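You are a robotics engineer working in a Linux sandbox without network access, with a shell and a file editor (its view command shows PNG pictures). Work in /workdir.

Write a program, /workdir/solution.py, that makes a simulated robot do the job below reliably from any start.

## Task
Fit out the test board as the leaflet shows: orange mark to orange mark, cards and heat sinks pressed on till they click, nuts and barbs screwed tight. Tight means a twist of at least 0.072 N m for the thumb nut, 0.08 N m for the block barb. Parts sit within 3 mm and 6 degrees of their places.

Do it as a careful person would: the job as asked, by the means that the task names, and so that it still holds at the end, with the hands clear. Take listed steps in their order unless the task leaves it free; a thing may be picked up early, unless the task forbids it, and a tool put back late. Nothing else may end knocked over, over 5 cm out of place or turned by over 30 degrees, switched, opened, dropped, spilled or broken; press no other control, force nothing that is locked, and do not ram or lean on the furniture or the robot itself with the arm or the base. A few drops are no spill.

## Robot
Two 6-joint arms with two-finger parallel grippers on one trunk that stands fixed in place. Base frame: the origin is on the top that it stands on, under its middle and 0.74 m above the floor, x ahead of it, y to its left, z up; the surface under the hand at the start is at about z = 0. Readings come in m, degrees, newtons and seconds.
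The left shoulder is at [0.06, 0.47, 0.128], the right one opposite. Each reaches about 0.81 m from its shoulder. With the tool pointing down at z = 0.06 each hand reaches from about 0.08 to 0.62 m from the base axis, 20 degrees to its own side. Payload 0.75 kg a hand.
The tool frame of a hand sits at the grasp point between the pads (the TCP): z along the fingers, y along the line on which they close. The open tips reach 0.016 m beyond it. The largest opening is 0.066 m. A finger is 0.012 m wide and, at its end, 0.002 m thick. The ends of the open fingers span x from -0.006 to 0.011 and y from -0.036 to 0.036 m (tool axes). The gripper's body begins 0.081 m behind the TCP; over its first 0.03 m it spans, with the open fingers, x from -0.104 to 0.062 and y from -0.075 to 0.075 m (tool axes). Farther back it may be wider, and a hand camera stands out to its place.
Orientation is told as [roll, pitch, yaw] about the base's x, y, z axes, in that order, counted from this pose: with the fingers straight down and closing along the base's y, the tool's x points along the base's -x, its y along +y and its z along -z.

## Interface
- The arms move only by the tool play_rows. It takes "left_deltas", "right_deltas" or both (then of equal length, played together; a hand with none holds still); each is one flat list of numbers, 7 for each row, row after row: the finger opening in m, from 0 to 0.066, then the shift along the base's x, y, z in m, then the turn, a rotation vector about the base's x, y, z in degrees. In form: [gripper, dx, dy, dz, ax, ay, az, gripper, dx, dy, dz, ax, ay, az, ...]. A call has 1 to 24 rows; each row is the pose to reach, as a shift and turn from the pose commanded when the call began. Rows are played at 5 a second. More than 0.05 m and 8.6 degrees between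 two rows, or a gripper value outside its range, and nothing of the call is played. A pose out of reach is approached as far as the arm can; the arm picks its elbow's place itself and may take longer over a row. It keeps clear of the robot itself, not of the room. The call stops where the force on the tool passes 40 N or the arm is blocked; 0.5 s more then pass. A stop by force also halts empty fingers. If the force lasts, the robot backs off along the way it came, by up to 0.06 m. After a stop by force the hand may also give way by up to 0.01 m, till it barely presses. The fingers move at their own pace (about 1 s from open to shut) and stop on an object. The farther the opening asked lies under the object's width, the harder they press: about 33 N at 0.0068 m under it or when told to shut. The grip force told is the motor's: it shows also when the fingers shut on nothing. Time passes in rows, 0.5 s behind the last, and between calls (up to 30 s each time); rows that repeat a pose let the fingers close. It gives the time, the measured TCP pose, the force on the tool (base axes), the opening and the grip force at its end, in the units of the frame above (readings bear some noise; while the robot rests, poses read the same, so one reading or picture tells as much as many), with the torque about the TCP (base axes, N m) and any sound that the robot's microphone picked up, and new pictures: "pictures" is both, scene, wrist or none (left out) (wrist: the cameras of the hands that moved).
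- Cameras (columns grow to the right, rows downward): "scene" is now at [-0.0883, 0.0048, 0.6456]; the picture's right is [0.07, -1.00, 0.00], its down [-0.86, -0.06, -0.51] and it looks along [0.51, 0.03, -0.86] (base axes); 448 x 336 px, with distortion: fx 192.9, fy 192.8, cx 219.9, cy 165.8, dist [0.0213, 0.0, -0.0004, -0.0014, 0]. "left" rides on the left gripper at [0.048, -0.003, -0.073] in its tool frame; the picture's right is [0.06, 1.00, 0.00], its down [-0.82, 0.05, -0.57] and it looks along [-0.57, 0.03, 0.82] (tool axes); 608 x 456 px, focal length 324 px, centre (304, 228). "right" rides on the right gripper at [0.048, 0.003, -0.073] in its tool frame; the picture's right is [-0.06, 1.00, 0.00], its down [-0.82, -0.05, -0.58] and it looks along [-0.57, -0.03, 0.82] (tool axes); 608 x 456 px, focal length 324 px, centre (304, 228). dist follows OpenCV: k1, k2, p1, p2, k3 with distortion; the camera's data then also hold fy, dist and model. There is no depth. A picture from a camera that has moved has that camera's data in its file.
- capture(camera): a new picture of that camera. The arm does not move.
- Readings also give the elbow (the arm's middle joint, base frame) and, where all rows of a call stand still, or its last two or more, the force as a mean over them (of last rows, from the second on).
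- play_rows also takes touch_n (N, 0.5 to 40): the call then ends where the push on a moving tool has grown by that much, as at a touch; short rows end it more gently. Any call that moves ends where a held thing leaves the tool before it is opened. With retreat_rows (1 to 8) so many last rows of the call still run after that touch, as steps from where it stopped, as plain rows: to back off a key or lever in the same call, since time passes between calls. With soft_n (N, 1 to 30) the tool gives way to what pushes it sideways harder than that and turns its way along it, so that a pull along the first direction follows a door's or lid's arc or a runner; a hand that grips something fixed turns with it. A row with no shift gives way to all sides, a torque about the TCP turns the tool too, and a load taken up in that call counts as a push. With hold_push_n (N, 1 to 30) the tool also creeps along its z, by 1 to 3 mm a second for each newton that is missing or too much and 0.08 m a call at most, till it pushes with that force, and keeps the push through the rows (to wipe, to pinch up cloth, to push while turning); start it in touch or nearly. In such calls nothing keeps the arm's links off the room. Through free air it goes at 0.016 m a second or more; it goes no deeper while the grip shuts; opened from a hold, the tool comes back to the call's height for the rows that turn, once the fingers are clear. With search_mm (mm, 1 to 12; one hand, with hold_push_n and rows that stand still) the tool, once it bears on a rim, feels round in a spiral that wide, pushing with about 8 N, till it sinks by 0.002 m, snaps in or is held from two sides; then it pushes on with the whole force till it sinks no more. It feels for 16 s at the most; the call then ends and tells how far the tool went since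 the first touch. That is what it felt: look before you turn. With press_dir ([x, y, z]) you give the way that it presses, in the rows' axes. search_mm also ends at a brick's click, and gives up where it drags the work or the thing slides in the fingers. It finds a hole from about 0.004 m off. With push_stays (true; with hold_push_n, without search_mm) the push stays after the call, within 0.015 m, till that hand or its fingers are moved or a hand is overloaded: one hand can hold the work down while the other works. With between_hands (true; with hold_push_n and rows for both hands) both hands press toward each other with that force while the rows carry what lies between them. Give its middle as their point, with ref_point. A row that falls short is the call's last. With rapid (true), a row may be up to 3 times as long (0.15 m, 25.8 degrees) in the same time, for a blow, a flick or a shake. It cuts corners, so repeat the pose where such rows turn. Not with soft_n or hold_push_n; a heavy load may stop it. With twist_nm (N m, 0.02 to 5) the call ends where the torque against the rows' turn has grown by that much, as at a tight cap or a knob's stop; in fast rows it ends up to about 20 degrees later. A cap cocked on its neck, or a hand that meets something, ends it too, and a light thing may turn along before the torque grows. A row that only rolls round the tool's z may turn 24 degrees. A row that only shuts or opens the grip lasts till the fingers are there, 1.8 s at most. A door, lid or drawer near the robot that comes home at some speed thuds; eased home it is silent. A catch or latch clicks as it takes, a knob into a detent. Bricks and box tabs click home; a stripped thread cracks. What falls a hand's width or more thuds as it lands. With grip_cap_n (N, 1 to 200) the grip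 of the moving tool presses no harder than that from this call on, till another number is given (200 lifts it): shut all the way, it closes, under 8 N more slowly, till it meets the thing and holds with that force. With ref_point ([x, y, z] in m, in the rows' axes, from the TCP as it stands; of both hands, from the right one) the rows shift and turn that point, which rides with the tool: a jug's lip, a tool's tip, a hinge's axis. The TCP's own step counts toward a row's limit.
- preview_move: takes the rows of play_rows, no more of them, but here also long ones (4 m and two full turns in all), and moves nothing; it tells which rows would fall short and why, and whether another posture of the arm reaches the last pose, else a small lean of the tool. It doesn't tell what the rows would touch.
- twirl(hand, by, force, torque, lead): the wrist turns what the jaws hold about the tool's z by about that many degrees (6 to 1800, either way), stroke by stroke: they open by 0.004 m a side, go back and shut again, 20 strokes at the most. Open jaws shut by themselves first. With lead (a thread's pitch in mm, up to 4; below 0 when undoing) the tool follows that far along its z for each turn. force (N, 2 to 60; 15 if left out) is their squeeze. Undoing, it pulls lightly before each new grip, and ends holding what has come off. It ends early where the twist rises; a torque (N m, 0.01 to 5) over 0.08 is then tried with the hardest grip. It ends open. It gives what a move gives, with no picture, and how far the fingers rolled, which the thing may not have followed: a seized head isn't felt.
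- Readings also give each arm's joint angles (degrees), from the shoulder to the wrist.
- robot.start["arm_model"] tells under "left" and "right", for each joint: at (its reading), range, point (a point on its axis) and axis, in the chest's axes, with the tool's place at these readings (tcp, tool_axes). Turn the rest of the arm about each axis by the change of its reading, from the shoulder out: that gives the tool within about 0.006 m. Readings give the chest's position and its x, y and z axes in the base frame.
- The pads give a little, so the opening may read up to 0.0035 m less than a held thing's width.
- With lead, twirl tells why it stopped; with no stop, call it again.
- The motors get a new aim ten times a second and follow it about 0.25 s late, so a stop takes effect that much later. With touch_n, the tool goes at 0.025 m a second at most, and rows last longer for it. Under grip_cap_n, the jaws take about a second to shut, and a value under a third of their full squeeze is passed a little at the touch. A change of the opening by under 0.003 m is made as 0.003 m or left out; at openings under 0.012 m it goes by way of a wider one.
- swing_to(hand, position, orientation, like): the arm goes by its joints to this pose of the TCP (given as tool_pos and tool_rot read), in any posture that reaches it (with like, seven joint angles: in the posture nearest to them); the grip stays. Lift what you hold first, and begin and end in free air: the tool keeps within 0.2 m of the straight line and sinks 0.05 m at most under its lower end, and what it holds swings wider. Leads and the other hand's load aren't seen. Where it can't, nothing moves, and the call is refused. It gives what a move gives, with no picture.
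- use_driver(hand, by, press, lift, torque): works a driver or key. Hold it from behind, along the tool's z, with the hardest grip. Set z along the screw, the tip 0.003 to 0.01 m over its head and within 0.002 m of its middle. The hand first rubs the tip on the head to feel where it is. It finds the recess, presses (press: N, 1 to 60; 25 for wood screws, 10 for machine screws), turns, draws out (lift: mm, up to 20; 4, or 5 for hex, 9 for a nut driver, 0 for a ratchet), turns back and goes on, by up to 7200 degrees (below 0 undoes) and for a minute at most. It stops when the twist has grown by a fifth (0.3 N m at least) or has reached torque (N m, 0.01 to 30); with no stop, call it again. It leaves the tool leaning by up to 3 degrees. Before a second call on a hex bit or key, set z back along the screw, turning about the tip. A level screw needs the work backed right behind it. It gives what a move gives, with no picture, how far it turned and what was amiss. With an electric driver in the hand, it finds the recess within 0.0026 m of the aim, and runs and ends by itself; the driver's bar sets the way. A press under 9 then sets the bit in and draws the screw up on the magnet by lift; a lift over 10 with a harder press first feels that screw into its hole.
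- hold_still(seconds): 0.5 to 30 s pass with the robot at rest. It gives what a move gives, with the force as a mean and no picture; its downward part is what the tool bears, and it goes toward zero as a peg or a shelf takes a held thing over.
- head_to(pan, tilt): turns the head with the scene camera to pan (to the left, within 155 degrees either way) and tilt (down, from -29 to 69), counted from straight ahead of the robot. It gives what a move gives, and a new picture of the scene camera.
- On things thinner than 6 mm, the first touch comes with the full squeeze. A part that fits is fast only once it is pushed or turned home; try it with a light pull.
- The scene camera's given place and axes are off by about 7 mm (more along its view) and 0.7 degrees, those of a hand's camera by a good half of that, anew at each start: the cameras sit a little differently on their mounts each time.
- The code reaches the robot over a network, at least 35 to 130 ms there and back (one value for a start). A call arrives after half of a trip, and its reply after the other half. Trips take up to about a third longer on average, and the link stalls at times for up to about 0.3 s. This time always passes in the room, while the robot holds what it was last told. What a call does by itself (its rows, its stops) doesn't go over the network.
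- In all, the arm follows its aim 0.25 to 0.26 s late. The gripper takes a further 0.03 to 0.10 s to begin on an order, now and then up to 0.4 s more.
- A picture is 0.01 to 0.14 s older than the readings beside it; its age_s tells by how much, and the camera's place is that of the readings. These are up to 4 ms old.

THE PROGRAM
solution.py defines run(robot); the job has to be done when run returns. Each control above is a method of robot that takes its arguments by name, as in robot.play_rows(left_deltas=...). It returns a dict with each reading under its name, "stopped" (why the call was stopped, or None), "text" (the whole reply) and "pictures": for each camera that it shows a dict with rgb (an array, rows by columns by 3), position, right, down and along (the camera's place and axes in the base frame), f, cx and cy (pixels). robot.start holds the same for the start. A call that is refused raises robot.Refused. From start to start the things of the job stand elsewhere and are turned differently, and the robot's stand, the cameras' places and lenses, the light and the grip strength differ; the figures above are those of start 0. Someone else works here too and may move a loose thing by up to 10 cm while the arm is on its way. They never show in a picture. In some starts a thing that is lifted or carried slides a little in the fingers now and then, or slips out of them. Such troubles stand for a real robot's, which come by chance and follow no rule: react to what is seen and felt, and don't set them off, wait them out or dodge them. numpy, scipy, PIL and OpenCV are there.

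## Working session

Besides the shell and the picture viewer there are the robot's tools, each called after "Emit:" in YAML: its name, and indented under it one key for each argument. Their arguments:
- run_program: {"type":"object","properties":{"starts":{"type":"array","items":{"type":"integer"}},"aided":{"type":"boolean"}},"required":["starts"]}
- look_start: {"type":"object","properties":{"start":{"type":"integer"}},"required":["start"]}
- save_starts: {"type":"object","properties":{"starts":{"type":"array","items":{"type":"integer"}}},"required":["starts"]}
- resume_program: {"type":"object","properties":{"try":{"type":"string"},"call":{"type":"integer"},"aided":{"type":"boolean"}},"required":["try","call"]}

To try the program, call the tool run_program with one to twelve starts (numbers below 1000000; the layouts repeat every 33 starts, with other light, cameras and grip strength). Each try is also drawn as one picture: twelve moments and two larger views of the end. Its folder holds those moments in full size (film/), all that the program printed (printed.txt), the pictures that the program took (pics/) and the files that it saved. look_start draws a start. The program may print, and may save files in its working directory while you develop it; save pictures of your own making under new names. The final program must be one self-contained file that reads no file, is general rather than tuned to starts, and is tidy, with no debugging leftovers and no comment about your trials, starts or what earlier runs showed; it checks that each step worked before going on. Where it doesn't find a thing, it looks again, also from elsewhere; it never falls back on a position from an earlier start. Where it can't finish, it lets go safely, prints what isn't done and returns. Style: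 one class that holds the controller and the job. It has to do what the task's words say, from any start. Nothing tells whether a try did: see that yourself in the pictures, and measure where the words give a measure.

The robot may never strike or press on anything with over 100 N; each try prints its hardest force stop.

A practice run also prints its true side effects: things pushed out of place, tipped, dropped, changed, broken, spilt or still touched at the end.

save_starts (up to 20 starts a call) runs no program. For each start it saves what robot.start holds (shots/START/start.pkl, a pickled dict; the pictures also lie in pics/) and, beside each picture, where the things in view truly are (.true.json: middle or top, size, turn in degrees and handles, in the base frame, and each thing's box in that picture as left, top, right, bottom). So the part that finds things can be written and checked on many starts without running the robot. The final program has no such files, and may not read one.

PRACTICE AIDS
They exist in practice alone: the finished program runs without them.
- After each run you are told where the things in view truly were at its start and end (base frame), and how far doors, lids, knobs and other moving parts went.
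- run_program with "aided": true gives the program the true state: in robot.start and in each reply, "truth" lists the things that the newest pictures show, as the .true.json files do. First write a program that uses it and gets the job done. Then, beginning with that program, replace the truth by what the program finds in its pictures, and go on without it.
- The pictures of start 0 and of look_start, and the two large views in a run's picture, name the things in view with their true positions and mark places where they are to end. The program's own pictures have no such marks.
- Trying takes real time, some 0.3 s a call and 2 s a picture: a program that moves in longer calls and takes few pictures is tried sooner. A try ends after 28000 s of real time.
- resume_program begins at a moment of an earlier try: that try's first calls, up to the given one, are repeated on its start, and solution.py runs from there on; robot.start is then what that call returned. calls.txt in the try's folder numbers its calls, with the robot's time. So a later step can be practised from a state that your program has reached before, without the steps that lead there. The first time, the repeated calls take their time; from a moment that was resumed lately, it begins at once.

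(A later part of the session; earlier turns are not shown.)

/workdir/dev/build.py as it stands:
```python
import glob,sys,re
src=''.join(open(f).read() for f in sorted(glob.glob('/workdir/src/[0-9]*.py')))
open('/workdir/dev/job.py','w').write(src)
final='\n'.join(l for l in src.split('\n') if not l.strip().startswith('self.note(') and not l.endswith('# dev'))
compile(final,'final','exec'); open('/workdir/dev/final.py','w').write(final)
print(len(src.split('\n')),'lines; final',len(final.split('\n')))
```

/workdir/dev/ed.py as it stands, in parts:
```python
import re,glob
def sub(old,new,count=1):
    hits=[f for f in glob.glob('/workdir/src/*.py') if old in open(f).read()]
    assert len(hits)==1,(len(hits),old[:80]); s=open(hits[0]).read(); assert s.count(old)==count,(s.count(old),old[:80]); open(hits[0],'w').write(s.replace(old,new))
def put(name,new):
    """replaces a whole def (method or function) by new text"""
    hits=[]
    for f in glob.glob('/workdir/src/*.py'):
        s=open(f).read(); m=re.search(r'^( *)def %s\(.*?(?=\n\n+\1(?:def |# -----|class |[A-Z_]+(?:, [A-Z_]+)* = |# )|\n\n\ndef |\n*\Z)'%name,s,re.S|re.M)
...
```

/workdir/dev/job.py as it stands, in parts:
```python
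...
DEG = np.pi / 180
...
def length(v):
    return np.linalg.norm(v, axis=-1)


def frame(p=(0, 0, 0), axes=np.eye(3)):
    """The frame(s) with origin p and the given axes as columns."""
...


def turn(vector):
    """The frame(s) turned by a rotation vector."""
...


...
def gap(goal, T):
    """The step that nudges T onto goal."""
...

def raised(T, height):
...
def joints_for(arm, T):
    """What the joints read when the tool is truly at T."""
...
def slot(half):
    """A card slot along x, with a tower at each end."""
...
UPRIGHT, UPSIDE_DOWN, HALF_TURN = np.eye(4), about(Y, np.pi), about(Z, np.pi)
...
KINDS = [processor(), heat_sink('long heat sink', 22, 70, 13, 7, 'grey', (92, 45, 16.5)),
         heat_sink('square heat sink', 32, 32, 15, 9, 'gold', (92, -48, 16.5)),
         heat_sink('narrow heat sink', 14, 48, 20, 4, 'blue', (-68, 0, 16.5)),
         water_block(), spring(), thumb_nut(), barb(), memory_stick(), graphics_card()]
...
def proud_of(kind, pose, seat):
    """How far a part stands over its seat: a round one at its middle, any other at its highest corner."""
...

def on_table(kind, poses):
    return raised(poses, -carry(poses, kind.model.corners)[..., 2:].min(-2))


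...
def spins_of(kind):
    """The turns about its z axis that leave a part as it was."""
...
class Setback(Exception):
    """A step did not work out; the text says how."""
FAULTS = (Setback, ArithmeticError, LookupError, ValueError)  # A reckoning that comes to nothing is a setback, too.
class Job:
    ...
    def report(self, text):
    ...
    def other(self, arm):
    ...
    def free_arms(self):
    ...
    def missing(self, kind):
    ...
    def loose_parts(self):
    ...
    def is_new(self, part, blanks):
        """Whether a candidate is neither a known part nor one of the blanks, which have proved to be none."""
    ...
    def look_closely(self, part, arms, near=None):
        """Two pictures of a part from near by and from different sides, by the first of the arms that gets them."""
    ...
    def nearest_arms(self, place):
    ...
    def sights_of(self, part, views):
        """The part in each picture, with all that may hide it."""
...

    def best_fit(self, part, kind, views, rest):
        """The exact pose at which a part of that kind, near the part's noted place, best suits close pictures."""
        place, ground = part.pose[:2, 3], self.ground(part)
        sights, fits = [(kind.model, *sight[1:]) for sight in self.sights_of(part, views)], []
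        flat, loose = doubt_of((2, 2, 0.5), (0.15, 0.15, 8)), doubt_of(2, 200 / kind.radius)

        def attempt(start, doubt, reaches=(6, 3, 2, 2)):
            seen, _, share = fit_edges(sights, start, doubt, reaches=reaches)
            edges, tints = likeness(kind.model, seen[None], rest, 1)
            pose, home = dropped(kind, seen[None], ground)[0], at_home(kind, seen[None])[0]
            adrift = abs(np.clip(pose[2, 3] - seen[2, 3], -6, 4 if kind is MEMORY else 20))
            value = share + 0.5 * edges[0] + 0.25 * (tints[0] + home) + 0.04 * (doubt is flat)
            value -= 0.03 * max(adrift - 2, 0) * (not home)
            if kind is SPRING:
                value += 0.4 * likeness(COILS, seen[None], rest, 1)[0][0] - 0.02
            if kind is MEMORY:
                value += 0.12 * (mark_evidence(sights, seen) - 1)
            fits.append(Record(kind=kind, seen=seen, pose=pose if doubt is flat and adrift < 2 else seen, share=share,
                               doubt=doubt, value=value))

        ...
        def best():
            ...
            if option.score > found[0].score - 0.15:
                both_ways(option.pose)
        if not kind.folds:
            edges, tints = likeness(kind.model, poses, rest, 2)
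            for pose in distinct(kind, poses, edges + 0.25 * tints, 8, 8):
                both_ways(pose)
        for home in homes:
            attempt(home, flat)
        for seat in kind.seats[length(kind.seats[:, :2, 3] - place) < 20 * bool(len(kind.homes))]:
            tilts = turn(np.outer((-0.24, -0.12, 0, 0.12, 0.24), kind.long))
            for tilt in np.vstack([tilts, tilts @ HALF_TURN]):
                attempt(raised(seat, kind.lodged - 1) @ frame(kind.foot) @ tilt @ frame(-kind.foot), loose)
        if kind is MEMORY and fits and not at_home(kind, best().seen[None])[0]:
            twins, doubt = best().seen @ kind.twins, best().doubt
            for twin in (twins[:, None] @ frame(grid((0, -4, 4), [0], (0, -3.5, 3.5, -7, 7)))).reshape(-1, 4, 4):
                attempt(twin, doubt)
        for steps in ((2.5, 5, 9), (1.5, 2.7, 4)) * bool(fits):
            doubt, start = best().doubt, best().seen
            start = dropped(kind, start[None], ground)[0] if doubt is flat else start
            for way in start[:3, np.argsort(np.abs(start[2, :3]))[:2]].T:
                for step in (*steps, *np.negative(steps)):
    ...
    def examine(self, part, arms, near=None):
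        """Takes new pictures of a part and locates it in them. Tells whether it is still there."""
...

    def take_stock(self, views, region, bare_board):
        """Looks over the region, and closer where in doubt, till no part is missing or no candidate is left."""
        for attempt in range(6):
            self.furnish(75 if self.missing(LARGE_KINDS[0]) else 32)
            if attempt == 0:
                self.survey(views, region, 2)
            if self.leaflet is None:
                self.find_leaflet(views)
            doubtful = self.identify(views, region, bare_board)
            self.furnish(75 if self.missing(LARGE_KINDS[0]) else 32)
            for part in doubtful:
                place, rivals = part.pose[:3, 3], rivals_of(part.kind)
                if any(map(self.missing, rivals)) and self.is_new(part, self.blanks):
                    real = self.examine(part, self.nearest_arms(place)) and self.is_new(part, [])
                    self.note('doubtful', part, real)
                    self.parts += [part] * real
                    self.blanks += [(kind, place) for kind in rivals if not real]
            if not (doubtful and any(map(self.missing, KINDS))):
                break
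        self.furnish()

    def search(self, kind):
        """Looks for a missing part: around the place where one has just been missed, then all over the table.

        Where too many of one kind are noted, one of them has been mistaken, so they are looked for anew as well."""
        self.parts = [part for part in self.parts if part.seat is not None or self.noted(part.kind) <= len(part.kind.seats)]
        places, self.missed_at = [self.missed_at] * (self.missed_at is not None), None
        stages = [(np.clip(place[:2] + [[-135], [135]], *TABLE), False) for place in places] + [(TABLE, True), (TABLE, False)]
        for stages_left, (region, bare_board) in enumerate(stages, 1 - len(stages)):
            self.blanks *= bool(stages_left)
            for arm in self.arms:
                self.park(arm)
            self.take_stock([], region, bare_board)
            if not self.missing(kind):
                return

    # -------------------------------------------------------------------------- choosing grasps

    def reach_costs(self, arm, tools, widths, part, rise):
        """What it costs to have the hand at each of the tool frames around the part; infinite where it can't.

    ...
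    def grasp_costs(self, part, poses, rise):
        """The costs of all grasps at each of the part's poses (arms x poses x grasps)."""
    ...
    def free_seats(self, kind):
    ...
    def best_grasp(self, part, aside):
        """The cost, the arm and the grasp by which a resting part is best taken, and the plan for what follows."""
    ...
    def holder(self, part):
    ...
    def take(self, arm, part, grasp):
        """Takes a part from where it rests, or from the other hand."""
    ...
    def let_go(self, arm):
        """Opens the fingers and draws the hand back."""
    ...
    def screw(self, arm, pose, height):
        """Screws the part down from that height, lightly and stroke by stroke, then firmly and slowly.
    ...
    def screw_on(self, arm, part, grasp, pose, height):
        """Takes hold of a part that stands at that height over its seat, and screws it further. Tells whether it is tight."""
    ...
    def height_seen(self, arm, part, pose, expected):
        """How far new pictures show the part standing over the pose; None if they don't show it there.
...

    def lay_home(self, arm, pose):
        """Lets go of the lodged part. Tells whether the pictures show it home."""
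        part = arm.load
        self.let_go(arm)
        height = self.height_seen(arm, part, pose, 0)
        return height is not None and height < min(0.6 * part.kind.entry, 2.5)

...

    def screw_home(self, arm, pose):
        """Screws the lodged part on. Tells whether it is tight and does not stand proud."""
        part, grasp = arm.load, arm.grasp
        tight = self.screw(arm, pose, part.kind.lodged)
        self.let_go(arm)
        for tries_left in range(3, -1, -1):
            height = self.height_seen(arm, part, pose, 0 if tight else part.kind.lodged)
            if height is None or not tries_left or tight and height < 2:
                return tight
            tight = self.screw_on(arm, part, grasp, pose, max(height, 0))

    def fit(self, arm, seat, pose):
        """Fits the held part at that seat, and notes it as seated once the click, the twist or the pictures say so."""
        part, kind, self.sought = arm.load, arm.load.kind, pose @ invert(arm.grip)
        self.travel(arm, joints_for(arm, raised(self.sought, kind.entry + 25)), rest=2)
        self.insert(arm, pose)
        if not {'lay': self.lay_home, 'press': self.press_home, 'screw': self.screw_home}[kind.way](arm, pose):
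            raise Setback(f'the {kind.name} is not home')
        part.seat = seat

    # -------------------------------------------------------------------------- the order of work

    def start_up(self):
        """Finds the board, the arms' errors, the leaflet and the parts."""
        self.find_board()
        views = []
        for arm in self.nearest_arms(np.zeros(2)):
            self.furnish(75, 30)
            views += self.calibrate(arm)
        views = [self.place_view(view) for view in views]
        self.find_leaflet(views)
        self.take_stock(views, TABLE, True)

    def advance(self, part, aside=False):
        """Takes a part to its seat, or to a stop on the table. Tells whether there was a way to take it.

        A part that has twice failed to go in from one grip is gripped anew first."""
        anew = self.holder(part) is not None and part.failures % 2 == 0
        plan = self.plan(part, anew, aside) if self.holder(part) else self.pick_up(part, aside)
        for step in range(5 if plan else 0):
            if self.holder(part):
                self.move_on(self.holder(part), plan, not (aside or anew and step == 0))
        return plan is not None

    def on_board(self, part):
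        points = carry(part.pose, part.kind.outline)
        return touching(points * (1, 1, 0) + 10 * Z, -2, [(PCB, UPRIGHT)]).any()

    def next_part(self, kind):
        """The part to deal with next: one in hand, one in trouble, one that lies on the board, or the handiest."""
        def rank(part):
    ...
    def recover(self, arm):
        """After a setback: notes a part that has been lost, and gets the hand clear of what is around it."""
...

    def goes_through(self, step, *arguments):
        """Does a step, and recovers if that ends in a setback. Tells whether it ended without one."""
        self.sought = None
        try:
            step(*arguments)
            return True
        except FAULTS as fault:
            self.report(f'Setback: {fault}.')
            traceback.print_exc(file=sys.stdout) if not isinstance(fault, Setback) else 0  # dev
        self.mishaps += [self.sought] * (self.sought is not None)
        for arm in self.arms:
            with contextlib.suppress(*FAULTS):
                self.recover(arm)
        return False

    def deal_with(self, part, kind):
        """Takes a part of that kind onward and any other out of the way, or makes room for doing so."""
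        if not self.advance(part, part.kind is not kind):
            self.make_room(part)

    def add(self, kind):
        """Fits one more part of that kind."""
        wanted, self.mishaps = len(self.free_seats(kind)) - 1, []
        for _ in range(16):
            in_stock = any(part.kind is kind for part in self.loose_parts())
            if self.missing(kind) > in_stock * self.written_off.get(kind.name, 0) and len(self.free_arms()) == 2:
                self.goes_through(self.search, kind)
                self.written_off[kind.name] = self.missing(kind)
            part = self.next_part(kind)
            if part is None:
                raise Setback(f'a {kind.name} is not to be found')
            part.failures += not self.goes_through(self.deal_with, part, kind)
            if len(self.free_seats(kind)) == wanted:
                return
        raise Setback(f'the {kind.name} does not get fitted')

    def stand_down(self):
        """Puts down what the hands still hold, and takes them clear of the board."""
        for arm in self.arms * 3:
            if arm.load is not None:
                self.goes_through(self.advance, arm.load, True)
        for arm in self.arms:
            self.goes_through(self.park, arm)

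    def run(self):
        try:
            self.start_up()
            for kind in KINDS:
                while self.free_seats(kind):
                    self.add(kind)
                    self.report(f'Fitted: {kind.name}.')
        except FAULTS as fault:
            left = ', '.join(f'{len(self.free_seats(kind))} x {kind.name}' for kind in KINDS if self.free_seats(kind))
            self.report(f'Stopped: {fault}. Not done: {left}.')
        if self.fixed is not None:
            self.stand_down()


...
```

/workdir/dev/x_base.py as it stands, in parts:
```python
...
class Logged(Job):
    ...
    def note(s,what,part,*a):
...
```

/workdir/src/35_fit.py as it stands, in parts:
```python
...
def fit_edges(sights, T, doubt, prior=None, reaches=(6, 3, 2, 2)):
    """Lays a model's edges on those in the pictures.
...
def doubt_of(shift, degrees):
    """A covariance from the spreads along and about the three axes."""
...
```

View /workdir/v/a.png

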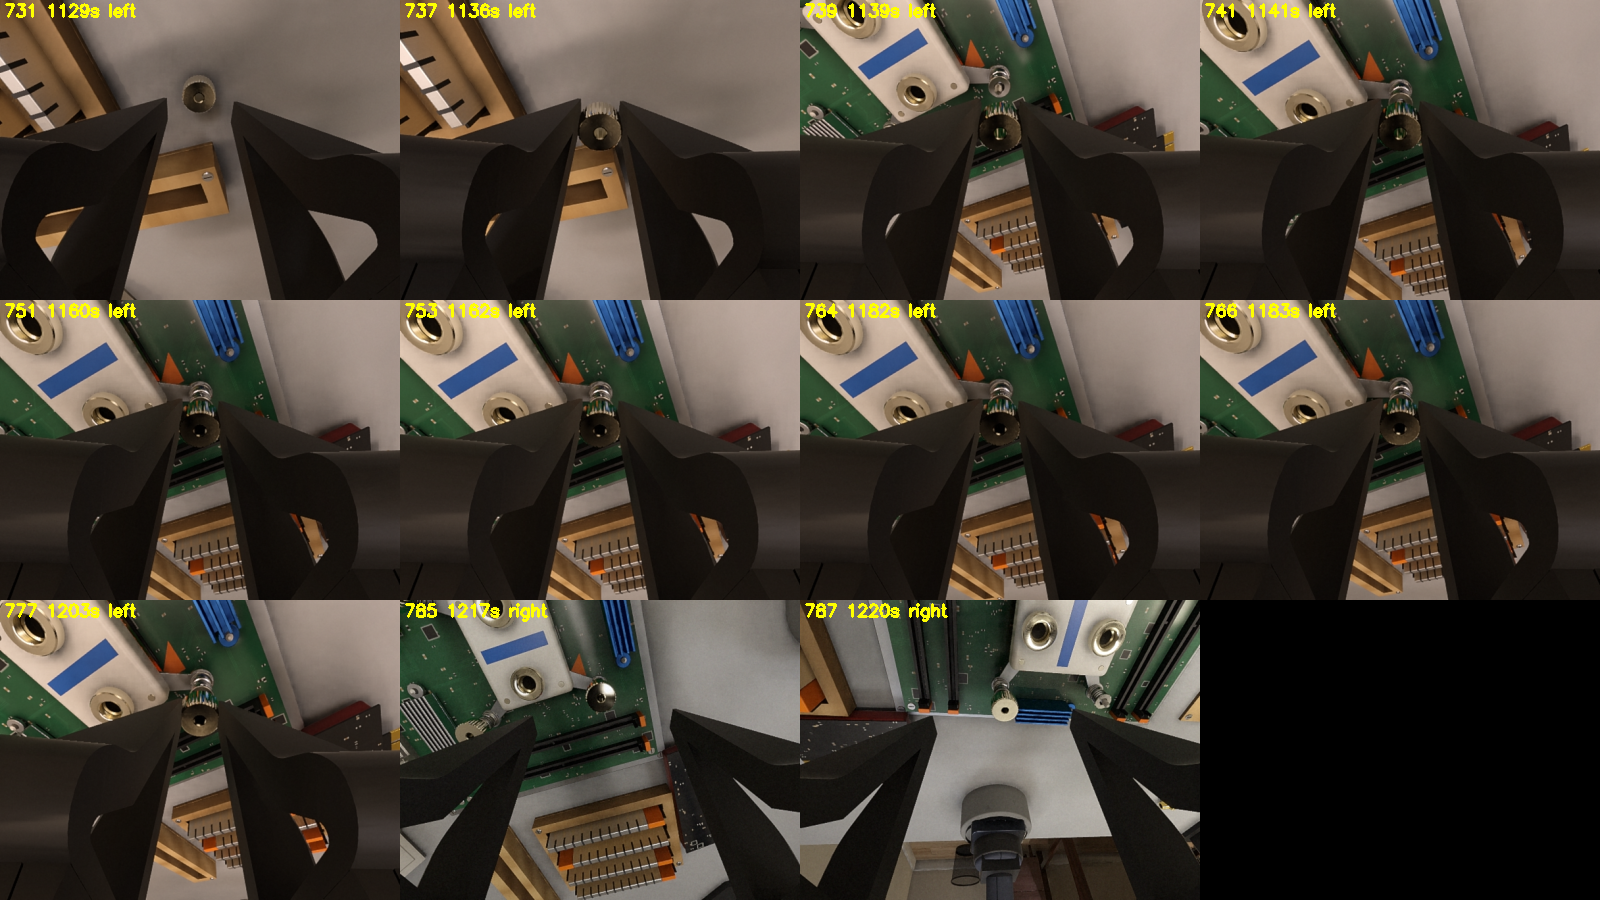

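```bash
cd /workdir; cat > /tmp/x.py <<'E'
from ed import *
sub('''def on_table(kind, poses):''','''def stances(kind, seat):
    """Poses in which a part may stand at a seat: home or lodged, and tilted as well if it stands on edge."""
    tilts = turn(np.outer((0, -0.12, 0.12, -0.24, 0.24)[:1 + 4 * bool(len(kind.homes))], kind.long))
    return np.vstack([raised(seat, height) @ frame(kind.foot) @ tilts @ frame(-kind.foot) for height in {0, kind.lodged}])


def on_table(kind, poses):''')
sub('''            value -= 0.03 * max(adrift - 2, 0) * (not home)
''','''            value -= 0.03 * max(adrift - 2, 0) * (not home and self.perch(kind, seen) is None)
''')
sub('''        for seat in kind.seats[length(kind.seats[:, :2, 3] - place) < 20 * bool(len(kind.homes))]:
            tilts = turn(np.outer((-0.24, -0.12, 0, 0.12, 0.24), kind.long))
            for tilt in np.vstack([tilts, tilts @ HALF_TURN]):
                attempt(raised(seat, kind.lodged - 1) @ frame(kind.foot) @ tilt @ frame(-kind.foot), loose)
''','''        seats = kind.seats[self.free_seats(kind)]
        for seat in seats[length(seats[:, :2, 3] - place) < 20]:
            for pose in stances(kind, seat):
                attempt(pose, doubt_of((1, 1, 2), 3))
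                if kind.folds == 1:
                    attempt(pose @ frame(kind.foot) @ HALF_TURN @ frame(-kind.foot), loose)
''')
sub('''    def best_fit(self, part, kind, views, rest):''','''    def perch(self, kind, pose):
        """The free seat on which a part at that pose stands the right way round, or None."""
        for seat in self.free_seats(kind):
            steps = gap(pose, kind.seats[seat] @ spins_of(kind))
            if length(steps[0, :2]) < 3 and -3 < steps[0, 2] < kind.entry + 1 and length(steps[:, 3:]).min() < 14 * DEG:
                return seat
        return None

    def best_fit(self, part, kind, views, rest):''')
sub('''    def take_stock(self, views, region, bare_board):''','''    def find_again(self, part, arms, near=None):
        """Locates a noted part anew. One that is not there any more is struck off."""
        kind, place = part.kind, part.pose[:3, 3]
        if not self.examine(part, arms, near):
            self.note('not found', part)
            self.parts, self.missed_at = [other for other in self.parts if other is not part], place
            raise Setback(f'the {kind.name} is not where it was')
        if part.kind is not kind:
            raise Setback(f'that is a {part.kind.name}, not a {kind.name}')

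    def take_stock(self, views, region, bare_board):''')
sub('''        """Looks for a missing part: around the place where one has just been missed, then all over the table.
''','''        """Looks for a missing part: around the place where one has just been missed, at its seats, then all over the table.
''')
sub('''            self.take_stock([], region, bare_board)
            if not self.missing(kind):
                return
''','''            self.take_stock([], region, bare_board)
            for seat in self.free_seats(kind) * (stages_left == -2 or not stages_left):
                part = Record(kind=kind, pose=raised(kind.seats[seat], kind.lodged), seat=None, failures=0)
                if self.missing(kind) and self.examine(part, self.nearest_arms(part.pose[:3, 3])) and self.is_new(part, []):
                    self.parts.append(part)
            if not self.missing(kind):
                return
''')
put('pick_up','''    def look_before_taking(self, part, aside):
        """Locates a resting part anew, if it can be with the hand that is likely to take it and from where that will be."""
        cost, arm, grasp, _ = self.best_grasp(part, aside)
        if np.isfinite(cost):
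            self.find_again(part, [arm, self.other(arm)], joints_for(arm, part.pose @ grasp.start))
        else:
            self.find_again(part, self.nearest_arms(part.pose[:3, 3]))

    def pick_up(self, part, aside):
        """Takes a resting part in the way that gets it fitted best. Gives the plan for that, or None if there is no way."""
        cost, arm, grasp, plan = self.best_grasp(part, aside)
        self.note('examined', part, part.share, gap(part.seen, part.pose), cost, arm.name)
        if not np.isfinite(cost):
            return None
        self.take(arm, part, grasp)
        return plan
''')
put('lay_home','''    def lies_home(self, arm, part, pose):
        height = self.height_seen(arm, part, pose, 0)
        return height is not None and height < min(0.6 * part.kind.entry, 2.5)

    def lay_home(self, arm, pose):
        """Lets go of the lodged part. Tells whether the pictures show it home."""
        part = arm.load
        self.let_go(arm)
        return self.lies_home(arm, part, pose)
''')
put('screw_home','''    def see_tight(self, arm, part, grasp, pose, tight):
        """Screws a part that the hand has let go of further, till it is tight and does not stand proud. Tells whether it is."""
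        for tries_left in range(3, -1, -1):
            height = self.height_seen(arm, part, pose, 0 if tight else part.kind.lodged)
            if height is None or not tries_left or tight and height < 2:
                return tight
            tight = self.screw_on(arm, part, grasp, pose, max(height, 0))

    def screw_home(self, arm, pose):
        """Screws the lodged part on. Tells whether it is tight."""
        part, grasp = arm.load, arm.grasp
        tight = self.screw(arm, pose, part.kind.lodged)
        self.let_go(arm)
        return self.see_tight(arm, part, grasp, pose, tight)
''')
sub('''        part.seat = seat

    # ----''','''        part.seat = seat

    def fit_in_place(self, part):
        """Finishes with a part that has been left standing on a seat, if it is laid or screwed there. Tells whether it did."""
        kind, seat = part.kind, self.perch(part.kind, part.pose)
        if seat is None or kind.way == 'press':
            return False
        poses = kind.seats[seat] @ spins_of(kind)
        costs = np.where(kind.fits, self.grasp_costs(part, raised(poses, 1), kind.entry + 25), np.inf)
        side, spin, number = np.unravel_index(np.argmin(costs), costs.shape)
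        self.note('perched', part, seat, costs.min())
        if kind.way == 'lay':
            done = self.lies_home(self.arms[side], part, poses[np.argmin(length(gap(part.pose, poses)[:, 3:]))])
        else:
            done = np.isfinite(costs.min()) and self.see_tight(self.arms[side], part, kind.grasps[number], poses[spin], False)
        part.seat = seat if done else None
        return done

    def stands_true(self, part):
        """Whether new pictures show a part that has been fitted on edge upright and home in its slot. Looks twice if not."""
        kind, seat = part.kind, part.kind.seats[part.seat]
        for _ in range(2):
            sights = self.sights_of(part, self.look_closely(part, self.nearest_arms(seat[:3, 3])))
            fits = [fit_edges(sights, pose, doubt_of(0.5, 1 + 3 * np.abs(seat[:3, :3] @ kind.long))) for pose in stances(kind, seat)]
            seen, _, share = max(fits, key=lambda fit: fit[2] - 0.005 * length(gap(fit[0], seat)[:3]))
            self.note('inspected', part, gap(seen, seat), share, proud_of(kind, seen, seat))
            if not sights or share > 0.2 and length(gap(seen, seat)[3:]) < 4.5 * DEG and proud_of(kind, seen, seat) < 2.7:
                return True
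        part.pose = seen
        return False

    # ----''')
sub('''        anew = self.holder(part) is not None and part.failures % 2 == 0
''','''        anew = self.holder(part) is not None and part.failures % 2 == 0
        if not self.holder(part):
            self.look_before_taking(part, aside)
            if not aside and self.fit_in_place(part):
                return True
''')
put('goes_through','''    def goes_through(self, step, *arguments):
        """Does a step. If that ends in a setback, recovers and looks where a lost part has got to. Tells whether it didn't."""
        self.sought = None
        try:
            step(*arguments)
            return True
        except FAULTS as fault:
            self.report(f'Setback: {fault}.')
            traceback.print_exc(file=sys.stdout) if not isinstance(fault, Setback) else 0  # dev
        self.mishaps += [self.sought] * (self.sought is not None)
        loads = [arm.load for arm in self.arms if arm.load is not None]
        for arm in self.arms:
            with contextlib.suppress(*FAULTS):
                self.recover(arm)
        for part in loads:
            if not self.holder(part):
                with contextlib.suppress(*FAULTS):
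                    self.find_again(part, self.nearest_arms(part.pose[:3, 3]))
        return False
''')
sub('''    def add(self, kind):''','''    def restock(self, needed):
        """Searches for parts that have gone missing since the last search, and for one of the needed kind if none is at hand."""
        at_hand = any(part.kind is needed for part in self.loose_parts())
        for kind in KINDS * (len(self.free_arms()) == 2):
            if self.missing(kind) > self.written_off.get(kind.name, 0) * (at_hand or kind is not needed):
                self.goes_through(self.search, kind)
            self.written_off[kind.name] = self.missing(kind)

    def add(self, kind):''')
sub('''            in_stock = any(part.kind is kind for part in self.loose_parts())
            if self.missing(kind) > in_stock * self.written_off.get(kind.name, 0) and len(self.free_arms()) == 2:
                self.goes_through(self.search, kind)
                self.written_off[kind.name] = self.missing(kind)
''','''            self.restock(kind)
''')
sub('''    def stand_down(self):''','''    def complete(self, kinds):
        """Fits all parts of those kinds in their order. Then looks at those on edge, and fits anew any that stands askew."""
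        for inspections_left in (3, 2, 1, 0):
            for kind in kinds:
                while self.free_seats(kind):
                    self.add(kind)
                    self.report(f'Fitted: {kind.name}.')
            on_edge = [part for part in self.parts if part.seat is not None and len(part.kind.homes) and inspections_left]
            askew = [part for part in on_edge if not self.stands_true(part)]
            for part in askew:
                self.report(f'Askew: {part.kind.name}.')
                part.seat = None
            if not askew:
                return

    def stand_down(self):''')
sub('''            for kind in KINDS:
                while self.free_seats(kind):
                    self.add(kind)
                    self.report(f'Fitted: {kind.name}.')
        except''','''            self.complete(KINDS[:-1])
            self.complete(KINDS)
        except''')
E
cd dev; PYTHONPATH=. python3 /tmp/x.py; python3 build.py; ./py lint.py; grep -n "^def doubt_of" -A6 ../src/*.py | cut -d- -f2-; grep -n "^def fit_edges" -A8 ../src/35_fit.py; grep -n "HALF_TURN.*=" ../src/*.py | head -2; grep -c "verified.*memory\|verified.*graphics" ../runs/03[01]*/out.txt; grep -h -A22 "def revive" tools.py
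```

```text
2762 lines; final 2733
undefined set()
self? {'note'}
unused ['run', '__init__', 'run'] []
[ True  True] [] True
../src/35_fit.py:102:def doubt_of(shift, degrees):
103-    """A covariance from the spreads along and about the three axes."""
104-    return np.diag(np.r_[np.broadcast_to(shift, 3), np.broadcast_to(degrees, 3) * DEG] ** 2)
105-
106-
107-def doubt_along(ray, depth, sideways, degrees):
108-    """A covariance with one spread along a ray and another across it."""
57:def fit_edges(sights, T, doubt, prior=None, reaches=(6, 3, 2, 2)):
58-    """Lays a model's edges on those in the pictures.
59-
60-    sights: (model, view, blockers) for each picture; doubt: the covariance of the prior frame.
61-    Gives the frame, its covariance and the share of the edges that the pictures bear out."""
62-    prior, stiffness = T if prior is None else prior, np.linalg.inv(doubt)
63-    normal, share = stiffness, 0.0
64-    for reach in reaches:
65-        rows = []
../src/24_parts.py:5:UPRIGHT, UPSIDE_DOWN, HALF_TURN = np.eye(4), about(Y, np.pi), about(Z, np.pi)
../runs/030_start75/out.txt:7
../runs/030_start76/out.txt:5
../runs/031_start69/out.txt:8
../runs/031_start83/out.txt:6
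../runs/031_start84/out.txt:5
../runs/031_start86/out.txt:5
../runs/031_start87/out.txt:6
../runs/031_start88/out.txt:11
../runs/031_start90/out.txt:4
../runs/031_start92/out.txt:5
../runs/031_start93/out.txt:8
../runs/031_start94/out.txt:7
../runs/031_start96/out.txt:9
../runs/031_start97/out.txt:0
def revive(run,at=None):
    """A job as it was at a checkpoint (the last one up to call at)."""
    d=glob.glob(f'/workdir/runs/{run}')[0]; f=d+'/state.pkl'
    if at is not None: f=d+'/w/at%d.pk'%max(n for n in (int(f.split('at')[-1][:-3]) for f in glob.glob(d+'/w/at*.pk')) if n<=at)
    st=pickle.load(open(f,'rb')); j=Job.__new__(Job); j.random=np.random.default_rng(0); j.maps={}
    j.parts=[Record(**{**p,'kind':KIND[p['kind']]}) for p in st['parts']]
    j.arms=[Record(**{**a,'load':None if a['load'] is None else j.parts[a['load']]}) for a in st['arms']]
    j.base,j.leaflet=st['base'],st['leaflet']; j.blanks=[(KIND[k],p) for k,p in st['blanks']]; j.furnish(); j.things=st['things']; j.note=lambda *a:None; j.mishaps=[]; return j
def why(j,part,pose=None,rise=LIFT):
    pose=part.pose if pose is None else pose; kind=part.kind; tools=pose@kind.tool
    for arm in j.arms:
        q=joints_for(arm,tools); above=carry(tools,PALM.corners)[...,2].min(1)>5
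        r=above&within_range(arm,q,2*DEG); b=r&within_range(arm,joints_for(arm,backed(tools,STAND_OFF)),1.5*DEG); u=b&within_range(arm,joints_for(arm,raised(tools,rise)),1.5*DEG)
        o=u&(off_own_body(arm,q)>-3); f=np.isfinite(j.reach_costs(arm,tools,kind.width,part,rise))
        print('   ',arm.name,'above',above.sum(),'range',r.sum(),'backed',b.sum(),'raised',u.sum(),'own',o.sum(),'free',f.sum(),np.flatnonzero(f)[:20])
def gname(kind,g):
    n=[i for i,h in enumerate(kind.grasps) if h is g]
    return n[0] if n else 'IMPROVISED skew %.0f span %.0f'%(length(gap(g.start,g.tool)[3:])/DEG,g.span)
```

```bash
cd /workdir; ls; ls dev | head -100; ls runs | tail -30; wc -l dev/final.py src/*.py
```

```text
dev
final_A.py
pics
runs
shots
solution.py
src
src_bak1
src_bak2
src_bak3
src_bak4
src_bak5
src_bak6
src_bak7
src_bak8
start0
v
__pycache__
b1.py
bmap1.py
bmap2.py
bmap3.py
bmap4.py
bmap5.py
build.py
cal1.py
cal2.py
cmp12.py
d1.py
d2.py
d3.py
d4.py
d5.py
d6.py
d7.py
e1.py
e10.py
e11.py
e12.py
e13.py
e14.py
e15.py
e16.py
e17.py
e18.py
e2.py
e3.py
e4.py
e5.py
e6.py
e7.py
e8.py
e9.py
ed.py
ex.py
fin.py
final.py
fit_block_barb.pkl
fit_graphics_card.pkl
fit_long_heat_sink.pkl
fit_mounting_spring.pkl
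fit_narrow_heat_sink.pkl
fit_processor.pkl
fit_square_heat_sink.pkl
fit_thumb_nut.pkl
fit_water_block.pkl
g1.py
g2.py
g3.py
g4.py
g5.py
g6.py
hit.py
job.py
kin.py
lag1.py
lag10.py
lag11.py
lag2.py
lag3.py
lag4.py
lag5.py
lag6.py
lag7.py
lag8.py
lag9.py
lay.py
lg.sh
lib0.py
lint.py
m1.py
m10.py
m11.py
m12.py
m13.py
m14.py
m15.py
m2.py
m3.py
m4.py
m5.py
m6.py
m7.py
m8.py
m9.py
mv.py
p1.py
p2.py
places.pkl
pm.py
py
q1.py
s1.py
s2.py
s3.py
s4.py
s5.py
031_start84
031_start86
031_start87
031_start88
031_start90
031_start92
031_start93
031_start94
031_start96
031_start97
032_start100
032_start123
032_start130
032_start82
032_start85
032_start91
032_start93
032_start94
032_start96
032_start98
033_start199
033_start200
033_start202
033_start203
033_start205
033_start210
033_start212
033_start222
033_start225
033_start228
  2732 dev/final.py
   243 src/10_geometry.py
   110 src/15_solids.py
    33 src/20_pads.py
   145 src/22_room.py
   215 src/24_parts.py
   112 src/30_camera.py
   111 src/35_fit.py
   253 src/40_search.py
   446 src/60_robot.py
   252 src/70_find.py
   154 src/75_plan.py
   283 src/80_handle.py
   404 src/85_fit.py
  5493 total
```

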